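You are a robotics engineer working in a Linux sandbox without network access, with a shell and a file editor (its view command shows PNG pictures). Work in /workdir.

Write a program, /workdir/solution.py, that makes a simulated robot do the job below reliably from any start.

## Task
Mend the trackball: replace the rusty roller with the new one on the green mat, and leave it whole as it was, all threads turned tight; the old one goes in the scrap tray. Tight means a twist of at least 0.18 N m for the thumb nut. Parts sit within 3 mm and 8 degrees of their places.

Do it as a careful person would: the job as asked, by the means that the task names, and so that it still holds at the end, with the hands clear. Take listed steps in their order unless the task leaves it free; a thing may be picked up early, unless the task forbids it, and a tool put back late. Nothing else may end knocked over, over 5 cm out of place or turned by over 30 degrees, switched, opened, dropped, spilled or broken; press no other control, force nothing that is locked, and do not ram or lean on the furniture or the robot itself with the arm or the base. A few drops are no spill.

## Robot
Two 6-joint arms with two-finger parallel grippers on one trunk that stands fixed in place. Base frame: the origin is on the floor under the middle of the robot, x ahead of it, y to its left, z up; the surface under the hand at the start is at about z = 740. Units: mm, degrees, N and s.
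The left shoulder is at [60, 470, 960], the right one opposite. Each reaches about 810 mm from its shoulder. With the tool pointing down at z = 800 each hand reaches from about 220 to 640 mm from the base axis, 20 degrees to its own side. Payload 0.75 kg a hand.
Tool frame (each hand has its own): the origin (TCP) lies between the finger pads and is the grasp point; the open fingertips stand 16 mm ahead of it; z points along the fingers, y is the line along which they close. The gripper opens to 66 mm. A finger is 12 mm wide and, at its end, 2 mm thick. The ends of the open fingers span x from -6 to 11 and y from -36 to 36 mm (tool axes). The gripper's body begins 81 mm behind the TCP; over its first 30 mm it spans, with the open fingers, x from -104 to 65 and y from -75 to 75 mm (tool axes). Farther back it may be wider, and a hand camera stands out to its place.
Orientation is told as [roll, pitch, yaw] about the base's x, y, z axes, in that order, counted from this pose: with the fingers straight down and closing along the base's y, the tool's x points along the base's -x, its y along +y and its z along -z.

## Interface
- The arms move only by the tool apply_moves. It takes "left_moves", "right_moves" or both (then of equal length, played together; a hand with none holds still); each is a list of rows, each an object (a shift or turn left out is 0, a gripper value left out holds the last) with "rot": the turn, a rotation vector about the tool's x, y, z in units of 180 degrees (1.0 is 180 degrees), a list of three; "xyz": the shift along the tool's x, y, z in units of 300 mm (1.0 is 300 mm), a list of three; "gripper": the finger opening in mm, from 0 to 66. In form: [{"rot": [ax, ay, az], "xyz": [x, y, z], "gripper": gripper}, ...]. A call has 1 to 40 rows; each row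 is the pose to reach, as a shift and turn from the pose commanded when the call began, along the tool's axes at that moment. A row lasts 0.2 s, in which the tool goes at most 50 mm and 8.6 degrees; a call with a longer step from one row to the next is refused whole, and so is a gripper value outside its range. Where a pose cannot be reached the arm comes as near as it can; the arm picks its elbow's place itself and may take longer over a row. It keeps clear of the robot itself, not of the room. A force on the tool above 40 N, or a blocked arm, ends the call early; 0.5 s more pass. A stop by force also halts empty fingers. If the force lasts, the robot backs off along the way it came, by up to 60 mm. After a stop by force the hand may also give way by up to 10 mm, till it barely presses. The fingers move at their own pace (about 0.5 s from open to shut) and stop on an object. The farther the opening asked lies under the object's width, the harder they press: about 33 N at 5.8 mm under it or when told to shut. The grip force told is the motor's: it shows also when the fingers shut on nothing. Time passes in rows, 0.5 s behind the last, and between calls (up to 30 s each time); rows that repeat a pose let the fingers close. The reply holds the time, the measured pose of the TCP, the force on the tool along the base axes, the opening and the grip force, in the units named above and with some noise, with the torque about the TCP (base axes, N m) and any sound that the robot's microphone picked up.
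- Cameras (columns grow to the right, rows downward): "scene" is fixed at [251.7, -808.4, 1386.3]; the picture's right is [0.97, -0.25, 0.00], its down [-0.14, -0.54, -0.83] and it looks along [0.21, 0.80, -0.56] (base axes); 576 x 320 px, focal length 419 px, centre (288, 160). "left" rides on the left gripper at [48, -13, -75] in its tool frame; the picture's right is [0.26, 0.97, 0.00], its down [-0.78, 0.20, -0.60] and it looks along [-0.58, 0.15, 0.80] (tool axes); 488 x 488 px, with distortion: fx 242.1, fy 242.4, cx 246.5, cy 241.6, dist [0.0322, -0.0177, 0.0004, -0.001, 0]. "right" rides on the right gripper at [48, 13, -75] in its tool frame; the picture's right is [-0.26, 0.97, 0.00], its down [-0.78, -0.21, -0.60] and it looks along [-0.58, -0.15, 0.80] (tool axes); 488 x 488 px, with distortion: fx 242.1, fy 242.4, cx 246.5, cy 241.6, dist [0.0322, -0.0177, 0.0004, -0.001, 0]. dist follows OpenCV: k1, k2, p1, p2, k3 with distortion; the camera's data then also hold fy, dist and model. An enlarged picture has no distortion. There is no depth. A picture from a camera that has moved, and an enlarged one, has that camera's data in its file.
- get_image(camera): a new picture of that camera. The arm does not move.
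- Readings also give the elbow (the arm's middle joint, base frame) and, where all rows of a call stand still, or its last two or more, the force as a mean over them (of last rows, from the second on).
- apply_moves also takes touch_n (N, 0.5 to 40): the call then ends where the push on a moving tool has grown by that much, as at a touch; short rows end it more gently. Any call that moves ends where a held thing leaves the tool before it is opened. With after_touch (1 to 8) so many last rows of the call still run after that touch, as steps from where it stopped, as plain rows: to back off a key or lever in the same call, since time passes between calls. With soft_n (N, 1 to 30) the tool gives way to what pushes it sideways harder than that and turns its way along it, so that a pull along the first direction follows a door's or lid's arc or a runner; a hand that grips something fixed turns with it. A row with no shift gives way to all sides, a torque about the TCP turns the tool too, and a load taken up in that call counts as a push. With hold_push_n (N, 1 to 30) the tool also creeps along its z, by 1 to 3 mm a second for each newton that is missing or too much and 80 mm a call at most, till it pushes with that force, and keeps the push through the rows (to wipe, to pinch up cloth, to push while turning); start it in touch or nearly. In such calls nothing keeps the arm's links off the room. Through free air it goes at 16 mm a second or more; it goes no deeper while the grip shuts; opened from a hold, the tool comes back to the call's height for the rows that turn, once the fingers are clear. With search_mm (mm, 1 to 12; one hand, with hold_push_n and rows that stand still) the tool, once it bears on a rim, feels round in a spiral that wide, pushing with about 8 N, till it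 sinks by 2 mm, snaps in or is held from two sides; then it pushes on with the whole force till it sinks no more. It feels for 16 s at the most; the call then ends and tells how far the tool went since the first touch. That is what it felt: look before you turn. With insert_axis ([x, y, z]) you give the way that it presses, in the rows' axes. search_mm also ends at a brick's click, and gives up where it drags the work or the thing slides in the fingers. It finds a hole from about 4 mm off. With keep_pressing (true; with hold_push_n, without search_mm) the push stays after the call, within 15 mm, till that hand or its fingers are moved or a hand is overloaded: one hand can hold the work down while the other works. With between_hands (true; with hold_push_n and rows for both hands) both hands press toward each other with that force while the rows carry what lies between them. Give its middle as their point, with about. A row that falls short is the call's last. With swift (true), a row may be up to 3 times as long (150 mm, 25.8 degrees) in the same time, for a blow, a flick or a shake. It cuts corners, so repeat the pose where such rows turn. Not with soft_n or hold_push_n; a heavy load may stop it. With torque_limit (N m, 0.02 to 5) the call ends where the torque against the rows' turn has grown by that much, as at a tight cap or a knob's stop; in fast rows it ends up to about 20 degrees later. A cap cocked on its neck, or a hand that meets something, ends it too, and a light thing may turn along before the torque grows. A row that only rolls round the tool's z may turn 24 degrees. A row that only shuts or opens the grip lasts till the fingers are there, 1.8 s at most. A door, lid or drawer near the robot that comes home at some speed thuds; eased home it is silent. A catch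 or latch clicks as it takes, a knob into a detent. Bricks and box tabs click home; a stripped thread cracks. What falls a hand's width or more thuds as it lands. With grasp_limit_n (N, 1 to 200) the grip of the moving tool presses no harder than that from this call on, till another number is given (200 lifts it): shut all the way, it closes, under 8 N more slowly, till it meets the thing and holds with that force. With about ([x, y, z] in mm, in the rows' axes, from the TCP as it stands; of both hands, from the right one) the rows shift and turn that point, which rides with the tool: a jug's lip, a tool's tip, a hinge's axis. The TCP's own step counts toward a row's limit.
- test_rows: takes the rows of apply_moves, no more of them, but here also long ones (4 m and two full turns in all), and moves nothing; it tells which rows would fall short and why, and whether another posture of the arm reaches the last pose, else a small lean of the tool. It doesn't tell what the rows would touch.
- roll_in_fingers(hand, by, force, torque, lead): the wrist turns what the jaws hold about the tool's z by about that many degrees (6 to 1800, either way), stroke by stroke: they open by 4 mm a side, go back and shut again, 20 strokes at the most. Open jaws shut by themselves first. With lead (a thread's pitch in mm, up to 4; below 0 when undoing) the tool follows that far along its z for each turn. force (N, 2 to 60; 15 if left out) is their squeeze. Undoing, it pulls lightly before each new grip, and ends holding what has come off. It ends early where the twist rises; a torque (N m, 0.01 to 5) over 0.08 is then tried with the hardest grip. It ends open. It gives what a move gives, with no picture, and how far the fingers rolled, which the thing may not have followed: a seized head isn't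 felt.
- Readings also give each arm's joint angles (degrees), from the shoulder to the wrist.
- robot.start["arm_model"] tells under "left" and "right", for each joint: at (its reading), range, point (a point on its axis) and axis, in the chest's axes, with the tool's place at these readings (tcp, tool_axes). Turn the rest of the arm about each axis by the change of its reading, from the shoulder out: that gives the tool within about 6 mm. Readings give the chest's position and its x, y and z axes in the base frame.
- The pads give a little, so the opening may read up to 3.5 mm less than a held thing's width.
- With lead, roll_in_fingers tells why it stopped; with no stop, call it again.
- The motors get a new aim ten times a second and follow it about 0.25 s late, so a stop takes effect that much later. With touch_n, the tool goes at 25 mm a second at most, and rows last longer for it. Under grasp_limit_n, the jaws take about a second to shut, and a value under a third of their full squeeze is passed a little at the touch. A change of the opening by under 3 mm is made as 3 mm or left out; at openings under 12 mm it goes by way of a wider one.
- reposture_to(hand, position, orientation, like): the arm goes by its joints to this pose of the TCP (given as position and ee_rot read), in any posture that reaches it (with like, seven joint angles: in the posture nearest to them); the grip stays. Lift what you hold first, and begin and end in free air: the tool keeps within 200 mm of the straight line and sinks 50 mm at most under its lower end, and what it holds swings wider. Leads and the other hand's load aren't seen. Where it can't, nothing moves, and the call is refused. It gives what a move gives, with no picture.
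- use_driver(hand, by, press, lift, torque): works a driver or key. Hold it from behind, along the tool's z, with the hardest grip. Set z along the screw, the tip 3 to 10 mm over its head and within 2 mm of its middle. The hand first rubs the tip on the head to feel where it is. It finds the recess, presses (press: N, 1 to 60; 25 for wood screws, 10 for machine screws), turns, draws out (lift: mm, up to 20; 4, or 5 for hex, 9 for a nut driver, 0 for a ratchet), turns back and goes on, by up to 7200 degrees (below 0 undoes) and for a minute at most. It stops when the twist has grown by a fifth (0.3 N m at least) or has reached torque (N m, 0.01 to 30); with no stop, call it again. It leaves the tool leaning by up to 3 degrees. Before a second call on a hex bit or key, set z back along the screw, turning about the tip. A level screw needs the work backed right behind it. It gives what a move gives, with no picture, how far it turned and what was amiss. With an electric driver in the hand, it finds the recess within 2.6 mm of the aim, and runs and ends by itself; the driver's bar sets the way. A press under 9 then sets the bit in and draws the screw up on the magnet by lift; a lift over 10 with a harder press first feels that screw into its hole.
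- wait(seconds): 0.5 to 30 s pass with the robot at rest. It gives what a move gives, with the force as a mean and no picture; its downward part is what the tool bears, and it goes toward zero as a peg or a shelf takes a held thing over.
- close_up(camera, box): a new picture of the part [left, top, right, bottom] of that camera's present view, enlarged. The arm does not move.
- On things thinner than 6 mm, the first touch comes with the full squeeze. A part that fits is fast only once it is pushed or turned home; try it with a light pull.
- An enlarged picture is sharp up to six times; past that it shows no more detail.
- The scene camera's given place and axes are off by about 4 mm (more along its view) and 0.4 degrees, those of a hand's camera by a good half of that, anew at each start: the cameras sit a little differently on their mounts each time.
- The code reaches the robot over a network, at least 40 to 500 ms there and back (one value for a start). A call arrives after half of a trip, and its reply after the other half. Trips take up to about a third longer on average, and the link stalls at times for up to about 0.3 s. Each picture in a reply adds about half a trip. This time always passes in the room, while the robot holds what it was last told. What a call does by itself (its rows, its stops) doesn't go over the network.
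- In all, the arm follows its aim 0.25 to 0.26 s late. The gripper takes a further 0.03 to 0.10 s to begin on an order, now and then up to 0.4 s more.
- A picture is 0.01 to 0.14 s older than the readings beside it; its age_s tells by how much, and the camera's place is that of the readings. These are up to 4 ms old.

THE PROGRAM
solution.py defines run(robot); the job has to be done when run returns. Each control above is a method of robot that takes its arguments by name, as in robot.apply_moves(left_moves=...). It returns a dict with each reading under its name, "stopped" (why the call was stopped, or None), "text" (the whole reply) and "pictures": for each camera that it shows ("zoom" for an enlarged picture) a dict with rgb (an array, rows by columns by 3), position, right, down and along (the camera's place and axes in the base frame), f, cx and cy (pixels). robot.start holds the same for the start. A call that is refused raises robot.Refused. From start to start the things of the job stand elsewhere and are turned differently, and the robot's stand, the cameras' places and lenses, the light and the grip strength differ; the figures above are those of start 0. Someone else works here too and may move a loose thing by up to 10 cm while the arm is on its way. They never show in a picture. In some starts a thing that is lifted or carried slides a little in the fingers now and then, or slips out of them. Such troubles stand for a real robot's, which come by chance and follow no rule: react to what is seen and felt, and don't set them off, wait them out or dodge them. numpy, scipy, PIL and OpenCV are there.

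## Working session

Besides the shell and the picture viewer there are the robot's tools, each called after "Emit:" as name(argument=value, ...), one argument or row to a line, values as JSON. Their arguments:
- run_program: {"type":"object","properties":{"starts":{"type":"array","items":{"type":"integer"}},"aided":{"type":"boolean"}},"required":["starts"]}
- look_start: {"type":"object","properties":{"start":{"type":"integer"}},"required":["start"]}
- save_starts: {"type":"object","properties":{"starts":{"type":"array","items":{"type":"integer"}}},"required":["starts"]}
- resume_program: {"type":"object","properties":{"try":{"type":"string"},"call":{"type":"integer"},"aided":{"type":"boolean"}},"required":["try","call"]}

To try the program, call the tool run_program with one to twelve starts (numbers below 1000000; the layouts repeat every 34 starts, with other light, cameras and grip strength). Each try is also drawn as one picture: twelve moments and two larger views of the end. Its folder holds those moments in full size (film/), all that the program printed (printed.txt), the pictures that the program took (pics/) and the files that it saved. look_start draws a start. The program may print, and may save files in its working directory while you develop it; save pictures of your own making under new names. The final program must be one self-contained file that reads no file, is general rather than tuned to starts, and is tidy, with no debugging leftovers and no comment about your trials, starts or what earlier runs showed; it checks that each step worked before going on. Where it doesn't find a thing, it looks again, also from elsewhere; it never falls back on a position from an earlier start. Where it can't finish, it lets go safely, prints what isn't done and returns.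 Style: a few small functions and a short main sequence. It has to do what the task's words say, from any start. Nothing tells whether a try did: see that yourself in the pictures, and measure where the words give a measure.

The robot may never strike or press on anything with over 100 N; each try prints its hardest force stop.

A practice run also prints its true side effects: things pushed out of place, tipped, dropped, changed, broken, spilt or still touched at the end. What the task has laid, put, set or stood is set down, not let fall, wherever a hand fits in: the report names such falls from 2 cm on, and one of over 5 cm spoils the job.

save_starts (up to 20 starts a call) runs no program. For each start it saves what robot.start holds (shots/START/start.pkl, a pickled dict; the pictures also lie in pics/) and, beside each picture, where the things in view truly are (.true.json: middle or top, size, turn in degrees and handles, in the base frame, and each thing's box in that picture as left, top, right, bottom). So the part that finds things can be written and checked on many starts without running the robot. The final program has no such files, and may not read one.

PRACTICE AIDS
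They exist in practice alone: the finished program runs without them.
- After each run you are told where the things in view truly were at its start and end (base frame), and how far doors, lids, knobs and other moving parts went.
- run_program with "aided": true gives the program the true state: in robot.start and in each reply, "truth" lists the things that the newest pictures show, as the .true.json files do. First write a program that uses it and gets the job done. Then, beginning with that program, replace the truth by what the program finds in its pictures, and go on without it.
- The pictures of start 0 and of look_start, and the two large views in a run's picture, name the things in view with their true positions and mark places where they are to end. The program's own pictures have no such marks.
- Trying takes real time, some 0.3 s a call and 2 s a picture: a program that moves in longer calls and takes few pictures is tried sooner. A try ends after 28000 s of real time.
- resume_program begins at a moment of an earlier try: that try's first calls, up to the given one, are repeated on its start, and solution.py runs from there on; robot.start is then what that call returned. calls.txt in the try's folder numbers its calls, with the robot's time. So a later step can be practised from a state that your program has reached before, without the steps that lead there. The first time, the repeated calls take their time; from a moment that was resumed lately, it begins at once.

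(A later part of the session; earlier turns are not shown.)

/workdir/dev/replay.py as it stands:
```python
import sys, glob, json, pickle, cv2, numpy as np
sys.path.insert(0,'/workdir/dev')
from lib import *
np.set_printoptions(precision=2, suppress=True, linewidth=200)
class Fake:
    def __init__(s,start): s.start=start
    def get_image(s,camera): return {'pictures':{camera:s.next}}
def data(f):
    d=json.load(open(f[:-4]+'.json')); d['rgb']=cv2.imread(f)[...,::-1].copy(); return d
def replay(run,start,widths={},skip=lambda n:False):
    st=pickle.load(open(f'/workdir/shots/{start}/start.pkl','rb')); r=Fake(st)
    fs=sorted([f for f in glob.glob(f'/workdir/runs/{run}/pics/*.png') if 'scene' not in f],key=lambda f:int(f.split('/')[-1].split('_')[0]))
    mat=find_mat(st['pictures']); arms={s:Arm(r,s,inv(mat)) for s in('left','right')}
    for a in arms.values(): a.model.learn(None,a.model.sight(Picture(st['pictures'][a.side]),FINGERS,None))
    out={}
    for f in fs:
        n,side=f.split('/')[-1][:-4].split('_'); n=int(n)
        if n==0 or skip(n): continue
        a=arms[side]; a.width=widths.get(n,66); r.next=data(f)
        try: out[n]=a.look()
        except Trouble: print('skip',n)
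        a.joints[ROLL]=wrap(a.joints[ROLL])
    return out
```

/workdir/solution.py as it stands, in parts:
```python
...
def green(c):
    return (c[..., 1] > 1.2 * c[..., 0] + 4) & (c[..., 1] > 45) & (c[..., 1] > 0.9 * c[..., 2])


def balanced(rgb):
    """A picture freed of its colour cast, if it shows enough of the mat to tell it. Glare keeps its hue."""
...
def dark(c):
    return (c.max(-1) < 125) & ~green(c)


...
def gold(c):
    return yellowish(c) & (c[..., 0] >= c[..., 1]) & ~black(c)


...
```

Emit:
run_program(
  starts=[129,170,172,175,179,182,184,188,190,194,195,201],
)

```text
start 129: the program ran to its end; ended at 2196 s after 1060 calls; force stops 0; side effects: none; picture: runs/043_start129/film.png
truly, at the start (base frame, mm): roller middle [313.0, 51.0, 753.0], turned 27.0 degrees; yellow ball middle [445.0, 80.0, 786.0], turned -90.0 degrees; trackball cover middle [445.0, 80.0, 799.0], turned -90.0 degrees; thumb nut middle [397.0, 128.0, 804.0], turned -90.0 degrees; thumb nut middle [493.0, 32.0, 804.0], turned -90.0 degrees; scrap tray top [493.0, -73.0, 751.0], turned -13.0 degrees; scrap tray middle [493.0, -73.0, 758.0], turned -13.0 degrees; trackball case middle [445.0, 80.0, 777.0], turned -90.0 degrees; green mat middle [415.0, 80.0, 751.0], turned -90.0 degrees; yellow cloth middle [403.0, -347.0, 759.0], its own corners [[445.0, -449.0, 741.0], [429.0, -341.0, 741.0], [294.0, -259.0, 742.0], [481.0, -343.0, 742.0]], 25% lying open; pink arcade button middle [505.0, 460.0, 756.0], turned 90.0 degrees; gamepad leaflet middle [719.0, 190.0, 873.0], turned -90.0 degrees; teal arcade button middle [577.0, 460.0, 756.0], turned 90.0 degrees; orange arcade button middle [505.0, 528.0, 756.0], turned 90.0 degrees
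truly, at the end (base frame, mm): yellow ball middle [451.0, 75.0, 786.0], turned -75.0 degrees; trackball cover middle [451.0, 75.0, 799.0], turned -92.0 degrees; thumb nut middle [405.0, 125.0, 804.0], turned 53.0 degrees; thumb nut middle [498.0, 26.0, 804.0], turned 10.0 degrees; rusty roller middle [503.0, -71.0, 758.0], turned -38.0 degrees; scrap tray top [493.0, -73.0, 751.0], turned -13.0 degrees; yellow cloth middle [403.0, -347.0, 759.0], its own corners [[445.0, -449.0, 741.0], [429.0, -341.0, 741.0], [294.0, -259.0, 742.0], [481.0, -343.0, 742.0]], 25% lying open; pocket spray middle [305.0, -557.0, 783.0], turned -90.0 degrees; pink arcade button middle [505.0, 460.0, 756.0], turned 90.0 degrees; orange arcade button middle [505.0, 528.0, 756.0], turned 90.0 degrees; dusting brush middle [305.0, -620.0, 777.0], turned -90.0 degrees; white arcade button middle [577.0, 528.0, 756.0], turned 90.0 degrees; blue spray cap middle [305.0, -683.0, 753.0], turned 90.0 degrees; yellow arcade button middle [649.0, 460.0, 756.0], turned 90.0 degrees; blue arcade button middle [649.0, 528.0, 756.0], turned 90.0 degrees; swab tube middle [305.0, -746.0, 780.0], turned -90.0 degrees
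A thumb nut is tight at 0.39 N m.
A thumb nut is tight at 0.35 N m.

start 170: the program ran to its end; ended at 1865 s after 1147 calls; force stops 0; side effects: none; picture: runs/043_start170/film.png
truly, at the start (base frame, mm): roller middle [582.0, 75.0, 747.0], turned 110.0 degrees; yellow ball middle [445.0, 80.0, 786.0], turned -90.0 degrees; trackball cover middle [445.0, 80.0, 799.0], turned -90.0 degrees; thumb nut middle [397.0, 128.0, 804.0], turned -90.0 degrees; thumb nut middle [493.0, 32.0, 804.0], turned -90.0 degrees; scrap tray top [392.0, -163.0, 751.0], turned 175.0 degrees; trackball case middle [445.0, 80.0, 777.0], turned -90.0 degrees; scrap tray middle [392.0, -163.0, 758.0], turned 175.0 degrees; green mat middle [415.0, 80.0, 751.0], turned -90.0 degrees; yellow cloth middle [403.0, -347.0, 759.0], its own corners [[445.0, -449.0, 741.0], [429.0, -341.0, 741.0], [294.0, -259.0, 742.0], [481.0, -343.0, 742.0]], 25% lying open; pink arcade button middle [505.0, 460.0, 756.0], turned 90.0 degrees; gamepad leaflet middle [719.0, 190.0, 873.0], turned -90.0 degrees; teal arcade button middle [577.0, 460.0, 756.0], turned 90.0 degrees; orange arcade button middle [505.0, 528.0, 756.0], turned 90.0 degrees; trackball leaflet middle [719.0, -245.0, 873.0], turned -90.0 degrees; yellow arcade button middle [649.0, 460.0, 756.0], turned 90.0 degrees
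truly, at the end (base frame, mm): yellow ball middle [450.0, 74.0, 786.0], turned -92.0 degrees; trackball cover middle [450.0, 74.0, 799.0], turned -92.0 degrees; thumb nut middle [404.0, 124.0, 804.0], turned 65.0 degrees; thumb nut middle [496.0, 24.0, 804.0], turned 33.0 degrees; rusty roller middle [393.0, -161.0, 758.0], turned -138.0 degrees; scrap tray top [392.0, -163.0, 751.0], turned 175.0 degrees; yellow cloth middle [403.0, -347.0, 759.0], its own corners [[445.0, -449.0, 741.0], [429.0, -341.0, 741.0], [294.0, -259.0, 742.0], [481.0, -343.0, 742.0]], 25% lying open; pocket spray middle [305.0, -557.0, 783.0], turned -90.0 degrees; pink arcade button middle [505.0, 460.0, 756.0], turned 90.0 degrees; dusting brush middle [305.0, -620.0, 777.0], turned -90.0 degrees; orange arcade button middle [505.0, 528.0, 756.0], turned 90.0 degrees; teal arcade button middle [577.0, 460.0, 756.0], turned 90.0 degrees; scrap tray middle [392.0, -163.0, 758.0], turned 175.0 degrees; blue spray cap middle [305.0, -683.0, 753.0], turned 90.0 degrees; white arcade button middle [577.0, 528.0, 756.0], turned 90.0 degrees; yellow arcade button middle [649.0, 460.0, 756.0], turned 90.0 degrees
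A thumb nut is tight at 0.34 N m.
A thumb nut is tight at 0.30 N m.

start 172: the program ran to its end; ended at 1644 s after 1004 calls; force stops 0; side effects: none; picture: runs/043_start172/film.png
truly, at the start (base frame, mm): roller middle [276.0, -216.0, 753.0], turned 89.0 degrees; yellow ball middle [395.0, -20.0, 786.0], turned -90.0 degrees; trackball cover middle [395.0, -20.0, 799.0], turned -90.0 degrees; thumb nut middle [347.0, 28.0, 804.0], turned -90.0 degrees; thumb nut middle [443.0, -68.0, 804.0], turned -90.0 degrees; scrap tray top [466.0, -174.0, 751.0], turned 109.0 degrees; trackball case middle [395.0, -20.0, 777.0], turned -90.0 degrees; green mat middle [365.0, -20.0, 751.0], turned -90.0 degrees; scrap tray middle [466.0, -174.0, 758.0], turned 109.0 degrees; yellow cloth middle [353.0, -447.0, 759.0], its own corners [[395.0, -549.0, 741.0], [379.0, -441.0, 741.0], [244.0, -359.0, 742.0], [431.0, -443.0, 742.0]], 25% lying open; gamepad leaflet middle [669.0, 90.0, 873.0], turned -90.0 degrees; trackball leaflet middle [669.0, -345.0, 873.0], turned -90.0 degrees; yellow arcade button middle [599.0, 360.0, 756.0], turned 90.0 degrees
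truly, at the end (base frame, mm): yellow ball middle [397.0, -17.0, 786.0], turned -89.0 degrees; trackball cover middle [397.0, -16.0, 799.0], turned -89.0 degrees; thumb nut middle [349.0, 30.0, 804.0], turned 2.0 degrees; thumb nut middle [446.0, -64.0, 804.0], turned 90.0 degrees; rusty roller middle [468.0, -177.0, 758.0], turned 50.0 degrees; scrap tray top [467.0, -173.0, 751.0], turned 109.0 degrees; yellow cloth middle [353.0, -447.0, 759.0], its own corners [[395.0, -549.0, 741.0], [379.0, -441.0, 741.0], [244.0, -359.0, 742.0], [431.0, -443.0, 742.0]], 25% lying open; orange arcade button middle [455.0, 428.0, 756.0], turned 90.0 degrees; pink arcade button middle [455.0, 360.0, 756.0], turned 90.0 degrees; white arcade button middle [527.0, 428.0, 756.0], turned 90.0 degrees; teal arcade button middle [527.0, 360.0, 756.0], turned 90.0 degrees; scrap tray middle [467.0, -173.0, 758.0], turned 109.0 degrees; pocket spray middle [255.0, -657.0, 783.0], turned -90.0 degrees; blue arcade button middle [599.0, 428.0, 756.0], turned 90.0 degrees; yellow arcade button middle [599.0, 360.0, 756.0], turned 90.0 degrees; arcade stick case middle [540.0, 620.0, 784.0], turned -90.0 degrees
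A thumb nut is tight at 0.39 N m.
A thumb nut is tight at 0.37 N m.

start 175: the program ran to its end; ended at 2074 s after 1205 calls; force stops 1, the hardest at 40 N; side effects: none; picture: runs/043_start175/film.png
truly, at the start (base frame, mm): roller middle [453.0, -87.0, 753.0], turned 102.0 degrees; yellow ball middle [495.0, 130.0, 786.0], turned -90.0 degrees; trackball cover middle [495.0, 130.0, 799.0], turned -90.0 degrees; thumb nut middle [447.0, 178.0, 804.0], turned -90.0 degrees; thumb nut middle [543.0, 82.0, 804.0], turned -90.0 degrees; scrap tray top [553.0, -21.0, 751.0], turned 151.0 degrees; scrap tray middle [553.0, -21.0, 758.0], turned 151.0 degrees; green mat middle [465.0, 130.0, 751.0], turned -90.0 degrees; trackball case middle [495.0, 130.0, 777.0], turned -90.0 degrees; yellow cloth middle [453.0, -297.0, 759.0], its own corners [[495.0, -399.0, 741.0], [479.0, -291.0, 741.0], [344.0, -209.0, 742.0], [531.0, -293.0, 742.0]], 25% lying open
truly, at the end (base frame, mm): yellow ball middle [496.0, 128.0, 786.0], turned -32.0 degrees; trackball cover middle [495.0, 128.0, 799.0], turned -93.0 degrees; thumb nut middle [451.0, 179.0, 804.0], turned 69.0 degrees; thumb nut middle [541.0, 77.0, 804.0], turned -37.0 degrees; rusty roller middle [552.0, -14.0, 758.0], turned -92.0 degrees; scrap tray top [553.0, -21.0, 751.0], turned 151.0 degrees; pocket spray middle [355.0, -507.0, 783.0], turned -90.0 degrees; dusting brush middle [355.0, -570.0, 777.0], turned -90.0 degrees; yellow cloth middle [453.0, -297.0, 759.0], its own corners [[495.0, -399.0, 741.0], [479.0, -291.0, 741.0], [344.0, -209.0, 742.0], [531.0, -293.0, 742.0]], 25% lying open; blue spray cap middle [355.0, -633.0, 753.0], turned 90.0 degrees; swab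 tube middle [355.0, -696.0, 780.0], turned -90.0 degrees; green mat middle [465.0, 131.0, 751.0], turned -90.0 degrees; trackball case middle [496.0, 128.0, 777.0], turned -93.0 degrees; teal arcade button middle [627.0, 510.0, 756.0], turned 90.0 degrees; black tray middle [520.0, -625.0, 754.0], turned -90.0 degrees; red tube cap middle [355.0, -759.0, 750.0], turned 90.0 degrees
A thumb nut is tight at 0.35 N m.
A thumb nut is tight at 0.22 N m.

start 179: the program ran to its end; ended at 1825 s after 1063 calls; force stops 0; side effects: none; picture: runs/043_start179/film.png
truly, at the start (base frame, mm): roller middle [332.0, 104.0, 753.0], turned 31.0 degrees; yellow ball middle [445.0, 130.0, 786.0], turned -90.0 degrees; trackball cover middle [445.0, 130.0, 799.0], turned -90.0 degrees; thumb nut middle [397.0, 178.0, 804.0], turned -90.0 degrees; thumb nut middle [493.0, 82.0, 804.0], turned -90.0 degrees; scrap tray top [485.0, -44.0, 751.0], turned 122.0 degrees; trackball case middle [445.0, 130.0, 777.0], turned -90.0 degrees; green mat middle [415.0, 130.0, 751.0], turned -90.0 degrees; pink arcade button middle [505.0, 510.0, 756.0], turned 90.0 degrees; scrap tray middle [485.0, -44.0, 758.0], turned 122.0 degrees; teal arcade button middle [577.0, 510.0, 756.0], turned 90.0 degrees; yellow cloth middle [403.0, -297.0, 759.0], its own corners [[445.0, -399.0, 741.0], [429.0, -291.0, 741.0], [294.0, -209.0, 742.0], [481.0, -293.0, 742.0]], 25% lying open; orange arcade button middle [505.0, 578.0, 756.0], turned 90.0 degrees; gamepad leaflet middle [719.0, 240.0, 873.0], turned -90.0 degrees; white arcade button middle [577.0, 578.0, 756.0], turned 90.0 degrees; yellow arcade button middle [649.0, 510.0, 756.0], turned 90.0 degrees
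truly, at the end (base frame, mm): yellow ball middle [447.0, 127.0, 786.0], turned -90.0 degrees; trackball cover middle [447.0, 126.0, 799.0], turned -91.0 degrees; thumb nut middle [400.0, 176.0, 804.0], turned 78.0 degrees; thumb nut middle [494.0, 77.0, 804.0], turned 28.0 degrees; rusty roller middle [483.0, -48.0, 758.0], turned -120.0 degrees; scrap tray top [485.0, -44.0, 751.0], turned 122.0 degrees; pocket spray middle [305.0, -507.0, 783.0], turned -90.0 degrees; yellow cloth middle [403.0, -297.0, 759.0], its own corners [[445.0, -399.0, 741.0], [429.0, -291.0, 741.0], [294.0, -209.0, 742.0], [481.0, -293.0, 742.0]], 25% lying open; dusting brush middle [305.0, -570.0, 777.0], turned -90.0 degrees; pink arcade button middle [505.0, 510.0, 756.0], turned 90.0 degrees; blue spray cap middle [305.0, -633.0, 753.0], turned 90.0 degrees; orange arcade button middle [505.0, 578.0, 756.0], turned 90.0 degrees; teal arcade button middle [577.0, 510.0, 756.0], turned 90.0 degrees; swab tube middle [305.0, -696.0, 780.0], turned -90.0 degrees; trackball case middle [447.0, 127.0, 777.0], turned -92.0 degrees; green mat middle [415.0, 130.0, 751.0], turned -90.0 degrees
A thumb nut is tight at 0.45 N m.
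A thumb nut is tight at 0.33 N m.

start 182: the program ran to its end; ended at 2340 s after 1257 calls; force stops 0; side effects: none; picture: runs/043_start182/film.png
truly, at the start (base frame, mm): roller middle [329.0, 19.0, 753.0], turned -62.0 degrees; yellow ball middle [445.0, 30.0, 786.0], turned -90.0 degrees; trackball cover middle [445.0, 30.0, 799.0], turned -90.0 degrees; thumb nut middle [397.0, 78.0, 804.0], turned -90.0 degrees; thumb nut middle [493.0, -18.0, 804.0], turned -90.0 degrees; scrap tray top [476.0, -133.0, 751.0], turned 69.0 degrees; trackball case middle [445.0, 30.0, 777.0], turned -90.0 degrees; green mat middle [415.0, 30.0, 751.0], turned -90.0 degrees; scrap tray middle [476.0, -133.0, 758.0], turned 69.0 degrees; gamepad leaflet middle [719.0, 140.0, 873.0], turned -90.0 degrees
truly, at the end (base frame, mm): yellow ball middle [457.0, 22.0, 786.0], turned -110.0 degrees; trackball cover middle [457.0, 21.0, 799.0], turned -91.0 degrees; thumb nut middle [410.0, 71.0, 804.0], turned 42.0 degrees; thumb nut middle [504.0, -28.0, 804.0], turned 58.0 degrees; rusty roller middle [477.0, -127.0, 758.0], turned -138.0 degrees; scrap tray top [476.0, -133.0, 751.0], turned 69.0 degrees; yellow cloth middle [403.0, -397.0, 759.0], its own corners [[445.0, -499.0, 741.0], [428.0, -391.0, 741.0], [294.0, -309.0, 742.0], [481.0, -393.0, 742.0]], 25% lying open; pocket spray middle [305.0, -607.0, 783.0], turned -90.0 degrees; dusting brush middle [305.0, -670.0, 777.0], turned -90.0 degrees; scrap tray middle [476.0, -133.0, 758.0], turned 69.0 degrees; yellow arcade button middle [649.0, 410.0, 756.0], turned 90.0 degrees; blue arcade button middle [649.0, 478.0, 756.0], turned 90.0 degrees; blue spray cap middle [305.0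, -733.0, 753.0], turned 90.0 degrees; trackball leaflet middle [719.0, -295.0, 873.0], turned -90.0 degrees
A thumb nut is tight at 0.28 N m.
A thumb nut is tight at 0.23 N m.

start 184: the program ran to its end; ended at 2005 s after 1213 calls; force stops 0; side effects: none; picture: runs/043_start184/film.png
truly, at the start (base frame, mm): roller middle [372.0, -181.0, 753.0], turned 171.0 degrees; yellow ball middle [445.0, 80.0, 786.0], turned -90.0 degrees; trackball cover middle [445.0, 80.0, 799.0], turned -90.0 degrees; thumb nut middle [397.0, 128.0, 804.0], turned -90.0 degrees; thumb nut middle [493.0, 32.0, 804.0], turned -90.0 degrees; scrap tray top [402.0, -76.0, 751.0], turned -74.0 degrees; trackball case middle [445.0, 80.0, 777.0], turned -90.0 degrees; scrap tray middle [402.0, -76.0, 758.0], turned -74.0 degrees; green mat middle [415.0, 80.0, 751.0], turned -90.0 degrees; yellow cloth middle [403.0, -347.0, 759.0], its own corners [[445.0, -449.0, 741.0], [428.0, -341.0, 741.0], [294.0, -259.0, 742.0], [481.0, -343.0, 742.0]], 25% lying open; gamepad leaflet middle [719.0, 190.0, 873.0], turned -90.0 degrees; trackball leaflet middle [719.0, -245.0, 873.0], turned -90.0 degrees
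truly, at the end (base frame, mm): yellow ball middle [447.0, 76.0, 786.0], turned -90.0 degrees; trackball cover middle [447.0, 76.0, 799.0], turned -94.0 degrees; thumb nut middle [402.0, 127.0, 804.0], turned 57.0 degrees; thumb nut middle [492.0, 25.0, 804.0], turned 95.0 degrees; rusty roller middle [401.0, -71.0, 758.0], turned -106.0 degrees; scrap tray top [403.0, -76.0, 751.0], turned -75.0 degrees; yellow cloth middle [403.0, -347.0, 759.0], its own corners [[445.0, -449.0, 741.0], [428.0, -341.0, 741.0], [294.0, -259.0, 742.0], [481.0, -343.0, 742.0]], 25% lying open; pocket spray middle [305.0, -557.0, 783.0], turned -90.0 degrees; dusting brush middle [305.0, -620.0, 777.0], turned -90.0 degrees; blue spray cap middle [305.0, -683.0, 753.0], turned 90.0 degrees; scrap tray middle [403.0, -76.0, 758.0], turned -75.0 degrees; swab tube middle [305.0, -746.0, 780.0], turned -90.0 degrees; trackball case middle [447.0, 76.0, 777.0], turned -94.0 degrees; green mat middle [415.0, 80.0, 751.0], turned -90.0 degrees; black tray middle [470.0, -675.0, 754.0], turned -90.0 degrees
A thumb nut is tight at 0.38 N m.
A thumb nut is tight at 0.22 N m.

start 188: the program ran to its end; ended at 1823 s after 1112 calls; force stops 0; side effects: none; picture: runs/043_start188/film.png
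truly, at the start (base frame, mm): roller middle [321.0, 72.0, 753.0], turned 72.0 degrees; yellow ball middle [445.0, 130.0, 786.0], turned -90.0 degrees; trackball cover middle [445.0, 130.0, 799.0], turned -90.0 degrees; thumb nut middle [397.0, 178.0, 804.0], turned -90.0 degrees; thumb nut middle [493.0, 82.0, 804.0], turned -90.0 degrees; scrap tray top [451.0, -50.0, 751.0], turned -29.0 degrees; scrap tray middle [451.0, -50.0, 758.0], turned -29.0 degrees; trackball case middle [445.0, 130.0, 777.0], turned -90.0 degrees; green mat middle [415.0, 130.0, 751.0], turned -90.0 degrees; yellow cloth middle [403.0, -297.0, 759.0], its own corners [[445.0, -399.0, 741.0], [428.0, -291.0, 741.0], [294.0, -209.0, 742.0], [481.0, -293.0, 742.0]], 25% lying open; trackball leaflet middle [719.0, -195.0, 873.0], turned -90.0 degrees
truly, at the end (base frame, mm): yellow ball middle [449.0, 127.0, 786.0], turned -91.0 degrees; trackball cover middle [449.0, 127.0, 799.0], turned -91.0 degrees; thumb nut middle [402.0, 176.0, 804.0], turned 73.0 degrees; thumb nut middle [495.0, 77.0, 804.0], turned 28.0 degrees; rusty roller middle [449.0, -47.0, 758.0], turned -146.0 degrees; scrap tray top [451.0, -50.0, 751.0], turned -29.0 degrees; pocket spray middle [305.0, -507.0, 783.0], turned -90.0 degrees; yellow cloth middle [403.0, -297.0, 759.0], its own corners [[445.0, -399.0, 741.0], [428.0, -291.0, 741.0], [294.0, -209.0, 742.0], [481.0, -293.0, 742.0]], 25% lying open; dusting brush middle [305.0, -570.0, 777.0], turned -90.0 degrees; pink arcade button middle [505.0, 510.0, 756.0], turned 90.0 degrees; orange arcade button middle [505.0, 578.0, 756.0], turned 90.0 degrees; blue spray cap middle [305.0, -633.0, 753.0], turned 90.0 degrees; teal arcade button middle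 [577.0, 510.0, 756.0], turned 90.0 degrees; swab tube middle [305.0, -696.0, 780.0], turned -90.0 degrees; white arcade button middle [577.0, 578.0, 756.0], turned 90.0 degrees; trackball case middle [449.0, 127.0, 777.0], turned -91.0 degrees
A thumb nut is tight at 0.41 N m.
A thumb nut is tight at 0.39 N m.

start 190: the program ran to its end; ended at 2206 s after 1192 calls; force stops 0; side effects: none; picture: runs/043_start190/film.png
truly, at the start (base frame, mm): roller middle [523.0, -46.0, 753.0], turned 48.0 degrees; yellow ball middle [445.0, 80.0, 786.0], turned -90.0 degrees; trackball cover middle [445.0, 80.0, 799.0], turned -90.0 degrees; thumb nut middle [397.0, 128.0, 804.0], turned -90.0 degrees; thumb nut middle [493.0, 32.0, 804.0], turned -90.0 degrees; scrap tray top [434.0, -148.0, 751.0], turned -86.0 degrees; scrap tray middle [434.0, -148.0, 758.0], turned -86.0 degrees; yellow cloth middle [403.0, -347.0, 759.0], its own corners [[445.0, -449.0, 741.0], [428.0, -341.0, 741.0], [294.0, -259.0, 742.0], [481.0, -343.0, 742.0]], 25% lying open; trackball case middle [445.0, 80.0, 777.0], turned -90.0 degrees; green mat middle [415.0, 80.0, 751.0], turned -90.0 degrees; trackball leaflet middle [673.0, -247.0, 873.0], turned -90.0 degrees; gamepad leaflet middle [719.0, 190.0, 873.0], turned -90.0 degrees; pocket spray middle [305.0, -557.0, 783.0], turned -90.0 degrees
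truly, at the end (base frame, mm): yellow ball middle [448.0, 78.0, 786.0], turned -75.0 degrees; trackball cover middle [448.0, 78.0, 799.0], turned -91.0 degrees; thumb nut middle [401.0, 127.0, 804.0], turned 57.0 degrees; thumb nut middle [495.0, 29.0, 804.0], turned 13.0 degrees; rusty roller middle [437.0, -152.0, 758.0], turned -114.0 degrees; scrap tray top [434.0, -148.0, 751.0], turned -86.0 degrees; yellow cloth middle [403.0, -347.0, 759.0], its own corners [[445.0, -449.0, 741.0], [428.0, -341.0, 741.0], [294.0, -259.0, 742.0], [481.0, -343.0, 742.0]], 25% lying open; pocket spray middle [305.0, -557.0, 783.0], turned -90.0 degrees; pink arcade button middle [505.0, 460.0, 756.0], turned 90.0 degrees; dusting brush middle [305.0, -620.0, 777.0], turned -90.0 degrees; orange arcade button middle [505.0, 528.0, 756.0], turned 90.0 degrees; teal arcade button middle [577.0, 460.0, 756.0], turned 90.0 degrees; white arcade button middle [577.0, 528.0, 756.0], turned 90.0 degrees; scrap tray middle [434.0, -148.0, 758.0], turned -86.0 degrees; blue spray cap middle [305.0, -683.0, 753.0], turned 90.0 degrees; yellow arcade button middle [649.0, 460.0, 756.0], turned 90.0 degrees
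A thumb nut is tight at 0.32 N m.
A thumb nut is tight at 0.34 N m.

start 194: the program ran to its end; ended at 2055 s after 1218 calls; force stops 0; side effects: none; picture: runs/043_start194/film.png
truly, at the start (base frame, mm): roller middle [497.0, 191.0, 753.0], turned -32.0 degrees; yellow ball middle [495.0, 80.0, 786.0], turned -90.0 degrees; trackball cover middle [495.0, 80.0, 799.0], turned -90.0 degrees; thumb nut middle [447.0, 128.0, 804.0], turned -90.0 degrees; thumb nut middle [543.0, 32.0, 804.0], turned -90.0 degrees; scrap tray top [473.0, -122.0, 751.0], turned -17.0 degrees; trackball case middle [495.0, 80.0, 777.0], turned -90.0 degrees; green mat middle [465.0, 80.0, 751.0], turned -90.0 degrees; scrap tray middle [473.0, -122.0, 758.0], turned -17.0 degrees; pink arcade button middle [555.0, 460.0, 756.0], turned 90.0 degrees; gamepad leaflet middle [769.0, 190.0, 873.0], turned -90.0 degrees; yellow cloth middle [453.0, -347.0, 759.0], its own corners [[495.0, -449.0, 741.0], [478.0, -341.0, 741.0], [344.0, -259.0, 742.0], [531.0, -343.0, 742.0]], 25% lying open
truly, at the end (base frame, mm): roller middle [518.0, 74.0, 769.0], turned -96.0 degrees; yellow ball middle [492.0, 77.0, 786.0], turned -95.0 degrees; trackball cover middle [492.0, 78.0, 799.0], turned -96.0 degrees; thumb nut middle [449.0, 130.0, 804.0], turned 44.0 degrees; thumb nut middle [534.0, 25.0, 804.0], turned 22.0 degrees; rusty roller middle [474.0, -119.0, 758.0], turned 41.0 degrees; scrap tray top [473.0, -122.0, 751.0], turned -17.0 degrees; yellow cloth middle [453.0, -347.0, 759.0], its own corners [[495.0, -449.0, 741.0], [478.0, -341.0, 741.0], [344.0, -259.0, 742.0], [531.0, -343.0, 742.0]], 25% lying open; pocket spray middle [355.0, -557.0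, 783.0], turned -90.0 degrees; dusting brush middle [355.0, -620.0, 777.0], turned -90.0 degrees; pink arcade button middle [555.0, 460.0, 756.0], turned 90.0 degrees; orange arcade button middle [555.0, 528.0, 756.0], turned 90.0 degrees; blue spray cap middle [355.0, -683.0, 753.0], turned 90.0 degrees; teal arcade button middle [627.0, 460.0, 756.0], turned 90.0 degrees; scrap tray middle [473.0, -122.0, 758.0], turned -17.0 degrees; white arcade button middle [627.0, 528.0, 756.0], turned 90.0 degrees
A thumb nut is tight at 0.38 N m.
A thumb nut is tight at 0.26 N m.

start 195: the program ran to its end; ended at 2033 s after 1298 calls; force stops 0; side effects: none; picture: runs/043_start195/film.png
truly, at the start (base frame, mm): roller middle [351.0, 105.0, 753.0], turned -106.0 degrees; yellow ball middle [495.0, 80.0, 786.0], turned -90.0 degrees; trackball cover middle [495.0, 80.0, 799.0], turned -90.0 degrees; thumb nut middle [447.0, 128.0, 804.0], turned -90.0 degrees; thumb nut middle [543.0, 32.0, 804.0], turned -90.0 degrees; scrap tray top [550.0, -79.0, 751.0], turned 78.0 degrees; trackball case middle [495.0, 80.0, 777.0], turned -90.0 degrees; scrap tray middle [550.0, -79.0, 758.0], turned 78.0 degrees; green mat middle [465.0, 80.0, 751.0], turned -90.0 degrees; pink arcade button middle [555.0, 460.0, 756.0], turned 90.0 degrees; yellow cloth middle [453.0, -347.0, 759.0], its own corners [[495.0, -449.0, 741.0], [478.0, -341.0, 741.0], [344.0, -259.0, 742.0], [531.0, -343.0, 742.0]], 25% lying open; teal arcade button middle [627.0, 460.0, 756.0], turned 90.0 degrees; gamepad leaflet middle [769.0, 190.0, 873.0], turned -90.0 degrees; white arcade button middle [627.0, 528.0, 756.0], turned 90.0 degrees; yellow arcade button middle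 [699.0, 460.0, 756.0], turned 90.0 degrees
truly, at the end (base frame, mm): roller middle [516.0, 68.0, 769.0], turned -101.0 degrees; yellow ball middle [490.0, 73.0, 786.0], turned -90.0 degrees; trackball cover middle [490.0, 74.0, 799.0], turned -101.0 degrees; thumb nut middle [452.0, 130.0, 804.0], turned 37.0 degrees; thumb nut middle [528.0, 17.0, 804.0], turned -124.0 degrees; rusty roller middle [559.0, -88.0, 758.0], turned 150.0 degrees; scrap tray top [550.0, -78.0, 751.0], turned 78.0 degrees; yellow cloth middle [453.0, -347.0, 759.0], its own corners [[495.0, -449.0, 741.0], [478.0, -341.0, 741.0], [344.0, -259.0, 742.0], [531.0, -343.0, 742.0]], 25% lying open; pocket spray middle [355.0, -557.0, 783.0], turned -90.0 degrees; dusting brush middle [355.0, -620.0, 777.0], turned -90.0 degrees; pink arcade button middle [555.0, 460.0, 756.0], turned 90.0 degrees; blue spray cap middle [355.0, -683.0, 753.0], turned 90.0 degrees; teal arcade button middle [627.0, 460.0, 756.0], turned 90.0 degrees; swab tube middle [355.0, -746.0, 780.0], turned -90.0 degrees; green mat middle [465.0, 81.0, 751.0], turned -90.0 degrees; trackball case middle [490.0, 73.0, 777.0], turned -101.0 degrees
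A thumb nut is tight at 0.35 N m.
A thumb nut is tight at 0.33 N m.

start 201: the program ran to its end; ended at 1874 s after 1111 calls; force stops 0; side effects: none; picture: runs/043_start201/film.png
truly, at the start (base frame, mm): roller middle [295.0, 115.0, 753.0], turned 77.0 degrees; yellow ball middle [445.0, 80.0, 786.0], turned -90.0 degrees; trackball cover middle [445.0, 80.0, 799.0], turned -90.0 degrees; thumb nut middle [397.0, 128.0, 804.0], turned -90.0 degrees; thumb nut middle [493.0, 32.0, 804.0], turned -90.0 degrees; scrap tray top [430.0, -101.0, 751.0], turned -101.0 degrees; pink arcade button middle [505.0, 460.0, 756.0], turned 90.0 degrees; teal arcade button middle [577.0, 460.0, 756.0], turned 90.0 degrees; scrap tray middle [430.0, -101.0, 758.0], turned -101.0 degrees; orange arcade button middle [505.0, 528.0, 756.0], turned 90.0 degrees; trackball case middle [445.0, 80.0, 777.0], turned -90.0 degrees; gamepad leaflet middle [719.0, 190.0, 873.0], turned -90.0 degrees; white arcade button middle [577.0, 528.0, 756.0], turned 90.0 degrees; green mat middle [415.0, 80.0, 751.0], turned -90.0 degrees; yellow arcade button middle [649.0, 460.0, 756.0], turned 90.0 degrees; blue arcade button middle [649.0, 528.0, 756.0], turned 90.0 degrees
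truly, at the end (base frame, mm): yellow ball middle [448.0, 77.0, 786.0], turned -122.0 degrees; trackball cover middle [448.0, 77.0, 799.0], turned -93.0 degrees; thumb nut middle [403.0, 128.0, 804.0], turned 77.0 degrees; thumb nut middle [494.0, 27.0, 804.0], turned -10.0 degrees; rusty roller middle [433.0, -108.0, 758.0], turned -130.0 degrees; scrap tray top [430.0, -101.0, 751.0], turned -101.0 degrees; yellow cloth middle [403.0, -347.0, 759.0], its own corners [[445.0, -449.0, 741.0], [428.0, -341.0, 741.0], [294.0, -259.0, 742.0], [481.0, -343.0, 742.0]], 25% lying open; pocket spray middle [305.0, -557.0, 783.0], turned -90.0 degrees; dusting brush middle [305.0, -620.0, 777.0], turned -90.0 degrees; blue spray cap middle [305.0, -683.0, 753.0], turned 90.0 degrees; scrap tray middle [430.0, -101.0, 758.0], turned -101.0 degrees; swab tube middle [305.0, -746.0, 780.0], turned -90.0 degrees; trackball case middle [448.0, 77.0, 777.0], turned -93.0 degrees; green mat middle [415.0, 80.0, 751.0], turned -90.0 degrees; black tray middle [470.0, -675.0, 754.0], turned -90.0 degrees
A thumb nut is tight at 0.30 N m.
A thumb nut is tight at 0.35 N m.
```

```bash
cd /workdir; grep -v -E "(apply_moves|get_image|reposture_to)$" runs/043_start175/calls.txt | head; for r in 040_start75 040_start93 040_start83; do echo == $r; awk '/^screw_on/{f=1} f' runs/$r/notes.txt | grep -E "wind|see .* thumb|screw_on|spin" | cut -c1-110 | tail -42 | grep -A1 -E "wind" | grep -v '^--' | paste - - | sed 's/  */ /g'; done
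```

```text
== 040_start75
 wind 1155 0.01	 see 1156 thumb nut [ 79.2 -49. 52.2 3. ] true [ 79. -49. 58.5] 102.0 0
 wind 1174 0.01	 see 1175 thumb nut [ 79.1 -49.7 52. 2.9] true [ 79. -49. 58.5] 42.0 0
 wind 1190 -0.02	 see 1191 thumb nut [ 78.8 -50.5 51.9 3.1] true [ 79. -50. 58.5] -18.0 0
 wind 1209 -0.08	 see 1210 thumb nut [ 78.6 -50.1 51.7 3.4] true [ 79. -50. 58.5] -78.0 0
 wind 1226 -0.12	 see 1227 thumb nut [ 78.5 -50.6 51.7 3.9] true [ 79. -51. 58.5] -138.0 0
 wind 1239 -0.07	 see 1240 thumb nut [ 78.6 -50.6 51.4 4.4] true [ 78. -50. 57.5] 162.0 0
 wind 1258 -0.05	 see 1259 thumb nut [ 78.8 -50.5 51. 3.7] true [ 78. -50. 57.5] 102.0 0
 wind 1279 -0.06	 see 1280 thumb nut [ 78.6 -50.2 51.2 4.3] true [ 78. -51. 57.5] 41.0 0
 wind 1301 -0.00	 see 1302 thumb nut [ 76.8 -50.5 51. 4.6] true [ 78. -51. 57.5] -17.0 0
 wind 1322 0.13	 see 1323 thumb nut [ 77.1 -50.9 50.9 4.5] true [ 78. -52. 57.5] -40.0 0
 wind 1342 0.04	 see 1343 thumb nut [ 66.7 -54.3 50.7 5.2] true [ 67. -55. 57.5] -50.0 0
 wind 1357 0.25	 see 1358 thumb nut [ 66.2 -54.8 50.7 5.2] true [ 67. -55. 57.5] -52.0 0
 wind 1379 0.05	 see 1380 thumb nut [ 64.7 -55.8 50.5 4.5] true [ 65. -57. 57.5] -54.0 0
 wind 1396 0.20	 see 1397 thumb nut [ 63.9 -56.9 50.6 3.8] true [ 64. -58. 57.5] -56.0 0
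== 040_start93
 wind 995 -0.11	 see 996 thumb nut [ 68.7 -56.2 51.6 4.8] true [ 68. -56. 58.5] -115.0 0
 wind 1008 0.02	 see 1009 thumb nut [ 69.8 -54.8 51. 5.2] true [ 69. -54. 58.5] -170.0 0
 wind 1020 -0.11	 see 1021 thumb nut [ 69.5 -55.2 51. 5.8] true [ 69. -55. 57.5] 123.0 0
 wind 1036 -0.05	 see 1037 thumb nut [ 69.1 -55.5 51.2 5.8] true [ 69. -56. 57.5] 67.0 0
 wind 1052 -0.01	 see 1053 thumb nut [ 66.9 -57.3 50.7 6. ] true [ 67. -58. 57.5] 9.0 0
 wind 1067 -0.08	 see 1068 thumb nut [ 63.3 -59.7 50.5 6.1] true [ 64. -61. 57.5] -50.0 0
 wind 1078 0.08	 see 1079 thumb nut [ 61.3 -60.7 50.6 6.4] true [ 62. -62. 57.5] -73.0 0
 wind 1089 0.17	 see 1090 thumb nut [ 61. -61.6 50.6 5.9] true [ 62. -63. 57.5] -81.0 0
 wind 1098 0.24	 see 1099 thumb nut [ 60.3 -62.2 50.8 5.4] true [ 61. -63. 57.5] -82.0 0
 wind 1103 0.28	 see 1104 thumb nut [ 60.7 -62.2 50.6 6.6] true [ 61. -63. 57.5] -82.0 0
== 040_start83
 wind 901 0.22	 see 902 thumb nut [-6.2 49.2 51.6 -6.3] true [-6. 49. 57.5] 67.0 0
 wind 1099 -0.08	 see 1100 thumb nut [ 90.8 -55.9 50.9 -2.3] true [ 90. -56. 58.5] -56.0 0
 wind 1117 0.01	 see 1118 thumb nut [ 92.1 -55.8 50.7 -1.7] true [ 91. -56. 57.5] -123.0 0
 wind 1129 0.01	 see 1130 thumb nut [ 91.4 -56.4 50.4 -1.3] true [ 91. -57. 57.5] 172.0 0
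 wind 1143 -0.08	 see 1144 thumb nut [ 91.5 -56.5 50.2 -0.7] true [ 91. -57. 57.5] 91.0 0
 wind 1155 0.04	 see 1156 thumb nut [ 88.3 -59.3 50.5 -1.1] true [ 88. -60. 57.5] 65.0 0
 wind 1169 0.19	 see 1170 thumb nut [ 88.8 -60. 50.6 -1.5] true [ 88. -60. 57.5] 61.0 0
 wind 1181 0.22	 see 1182 thumb nut [ 88.7 -60. 50.2 -1.7] true [ 88. -61. 57.5] 60.0 0
```

View /workdir/runs/043_start195/film.png

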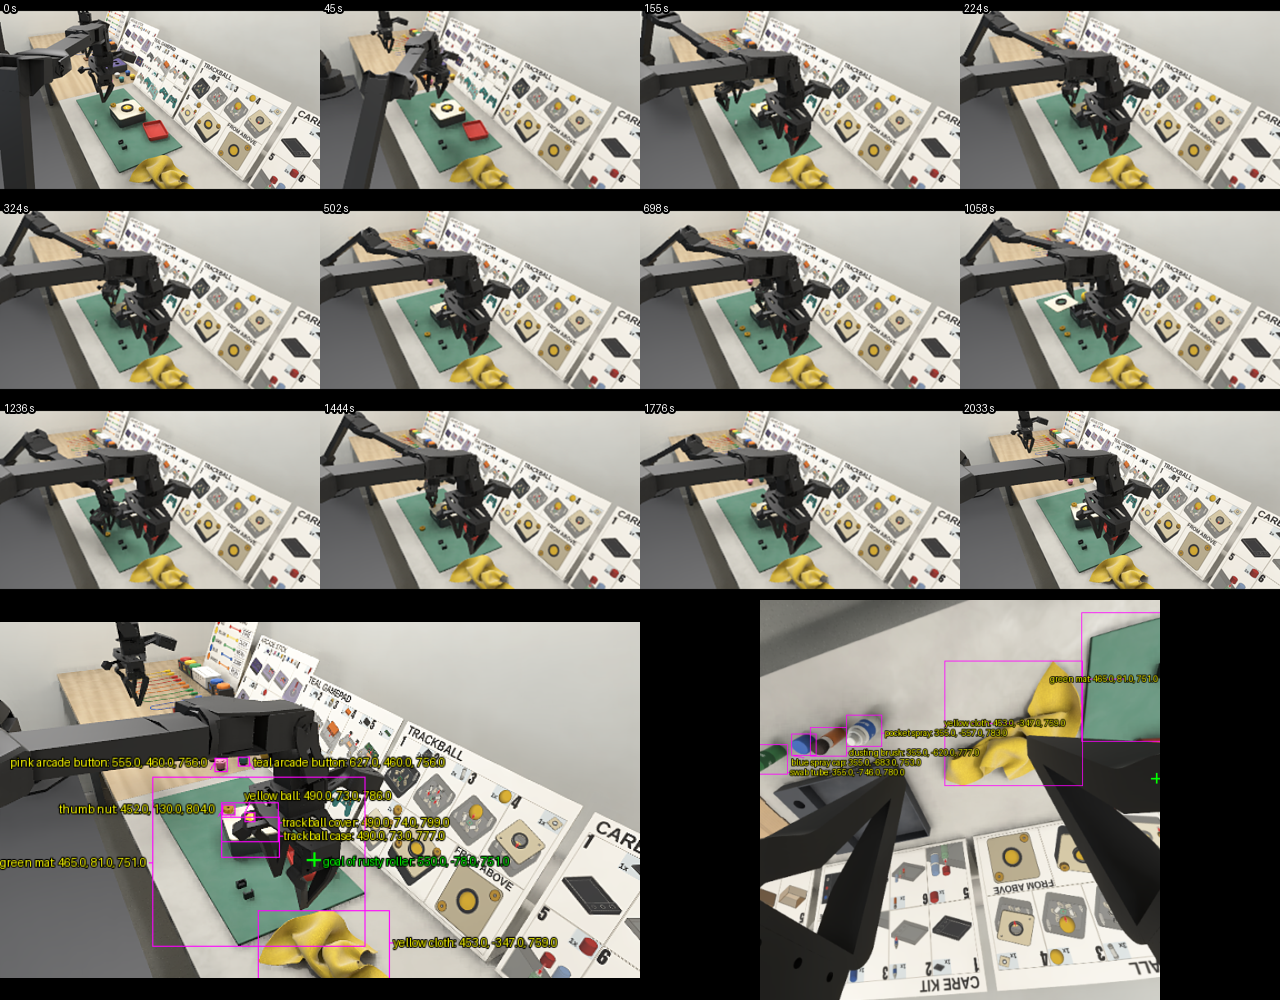

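View /workdir/runs/043_start175/film.png

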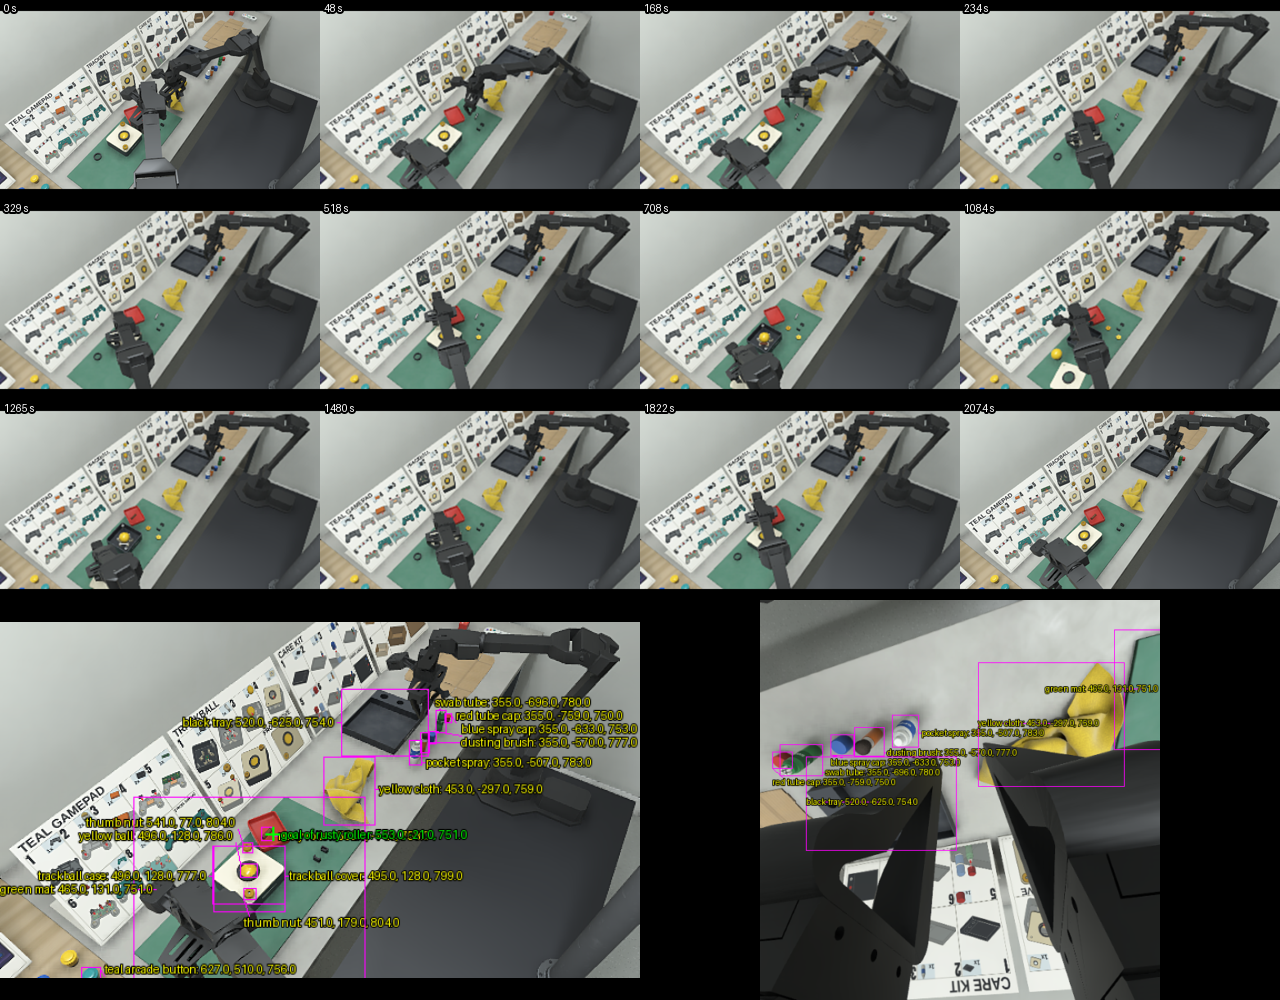

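```bash
cd /workdir; cat > dev/t92.py <<'EOF'
from replay import *
import os
ims=[]
for run in sorted(glob.glob('/workdir/runs/043_*')):
    fs=sorted([f for f in glob.glob(run+'/pics/*.png') if 'scene' not in f],key=lambda f:int(f.split('/')[-1].split('_')[0]))
    for f in fs[::-1]:
        im=cv2.imread(f); c=balanced(im[...,::-1].astype(np.float32))[100:215,195:305]
        if gold(c).mean()<0.01 and dark(c).mean()>0.5 and green(c).mean()<0.2: break
    im=cv2.resize(im[10:310,100:400],(420,420),interpolation=cv2.INTER_CUBIC)
    im=(255*(im/255.)**0.8).astype(np.uint8)
    cv2.putText(im,run[-3:]+' '+os.path.basename(f)[:-4],(4,16),0,0.6,(0,255,255),1); ims.append(im)
cv2.imwrite('/workdir/view/open.png',np.vstack([np.hstack(ims[i:i+4]) for i in (0,4,8)]))
EOF
python3 dev/t92.py; grep reposture runs/043_start175/calls.txt | tr '\n' ';'; echo; ls runs/043_start175/pics/*.png | sort -t/ -k4 -n | sed 's/.*pics.//;s/.png//;s/_left//' | tr '\n' ' '; echo; cmp solution.py runs/043_start201/solution.py && echo "solution.py is the one that ran"; head -30 solution.py; grep -n -i -E "open\(|pickle|truth|imwrite|debug|trial" solution.py
```

```text
3 2.2 s reposture_to;5 7.2 s reposture_to;74 226.6 s reposture_to;142 372.9 s reposture_to;179 423.8 s reposture_to;270 594.1 s reposture_to;318 660.7 s reposture_to;362 725.1 s reposture_to;416 820.1 s reposture_to;451 875.0 s reposture_to;511 998.9 s reposture_to;542 1049.2 s reposture_to;607 1172.6 s reposture_to;658 1243.5 s reposture_to;712 1327.4 s reposture_to;759 1390.6 s reposture_to;885 1599.5 s reposture_to;929 1658.5 s reposture_to;960 1710.3 s reposture_to;1011 1778.7 s reposture_to;
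000 000_right 000_scene 001 002_right 008 011 013 016 018 021 023 026 030_right 032_right 035_right 038_right 040_right 043_right 045_right 048_right 052 056_right 059_right 062_right 066_right 071 074 079_right 081_right 085_right 090 092 095 115 119 121 125 128 132 136 139 141 143 151 153 162 164 166 168 172 203 206 208 211 221 224 226 229 232 236 240 244 247 252 254 257 259 264 268 272 279 282 285 288 290 297 299 301 303 305 308 350 353 355 359 395 398 401 405 442 444 448_right 451 453 455 457 461 498_right 518_right 520_right 534_right 536_right 539_right 542 545_right 548_right 551_right 555 560_right 592 610 612 630 632 634 636 639 641 644 646 648 650 652 655 659 686 688 703 705 707 712 731 733 752 754 756 758 760 762 765 785 787 808 810 813 828 834 837 839 841 843 845 847 855 858 866 877 891 903 908 915 927 929 931 933 935 937 939 944 961 963 1007 1009 1011 1013 1015 1020 1040 1042 1065 1067 1070 1081 1083 1088 1090 1098 1101 1103 1108 1112 1115 1122 1125 1127 1130 1137 1140 1142 1144 1149 1163 1175 1190 1206 1220 1237 1249 1262 1264 
solution.py is the one that ran
"""Mend the trackball: open it, swap the rusty roller for the new one and close it again.

Lengths are in mm and angles in degrees. Poses are 4 x 4 matrices in the mat frame, whose origin
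is the middle of the mat's top, with x away from the robot and z up. Each arm calibrates itself
from the outlines of the mat and of its own fingers in the pictures of its hand camera.
"""
from collections import namedtuple
from contextlib import suppress
from itertools import product

import cv2
import numpy as np
from numpy.linalg import inv, norm
from scipy.ndimage import gaussian_filter1d
from scipy.spatial.transform import Rotation


class Trouble(Exception):
    """A step did not work."""


class Lost(Trouble):
    """A thing is nowhere to be seen, so that another try is of no use."""


# ---------------------------------------------------------------- poses

DOWN = np.diag([-1.0, 1.0, -1.0])
UP = np.array([0.0, 0.0, 1.0])
```

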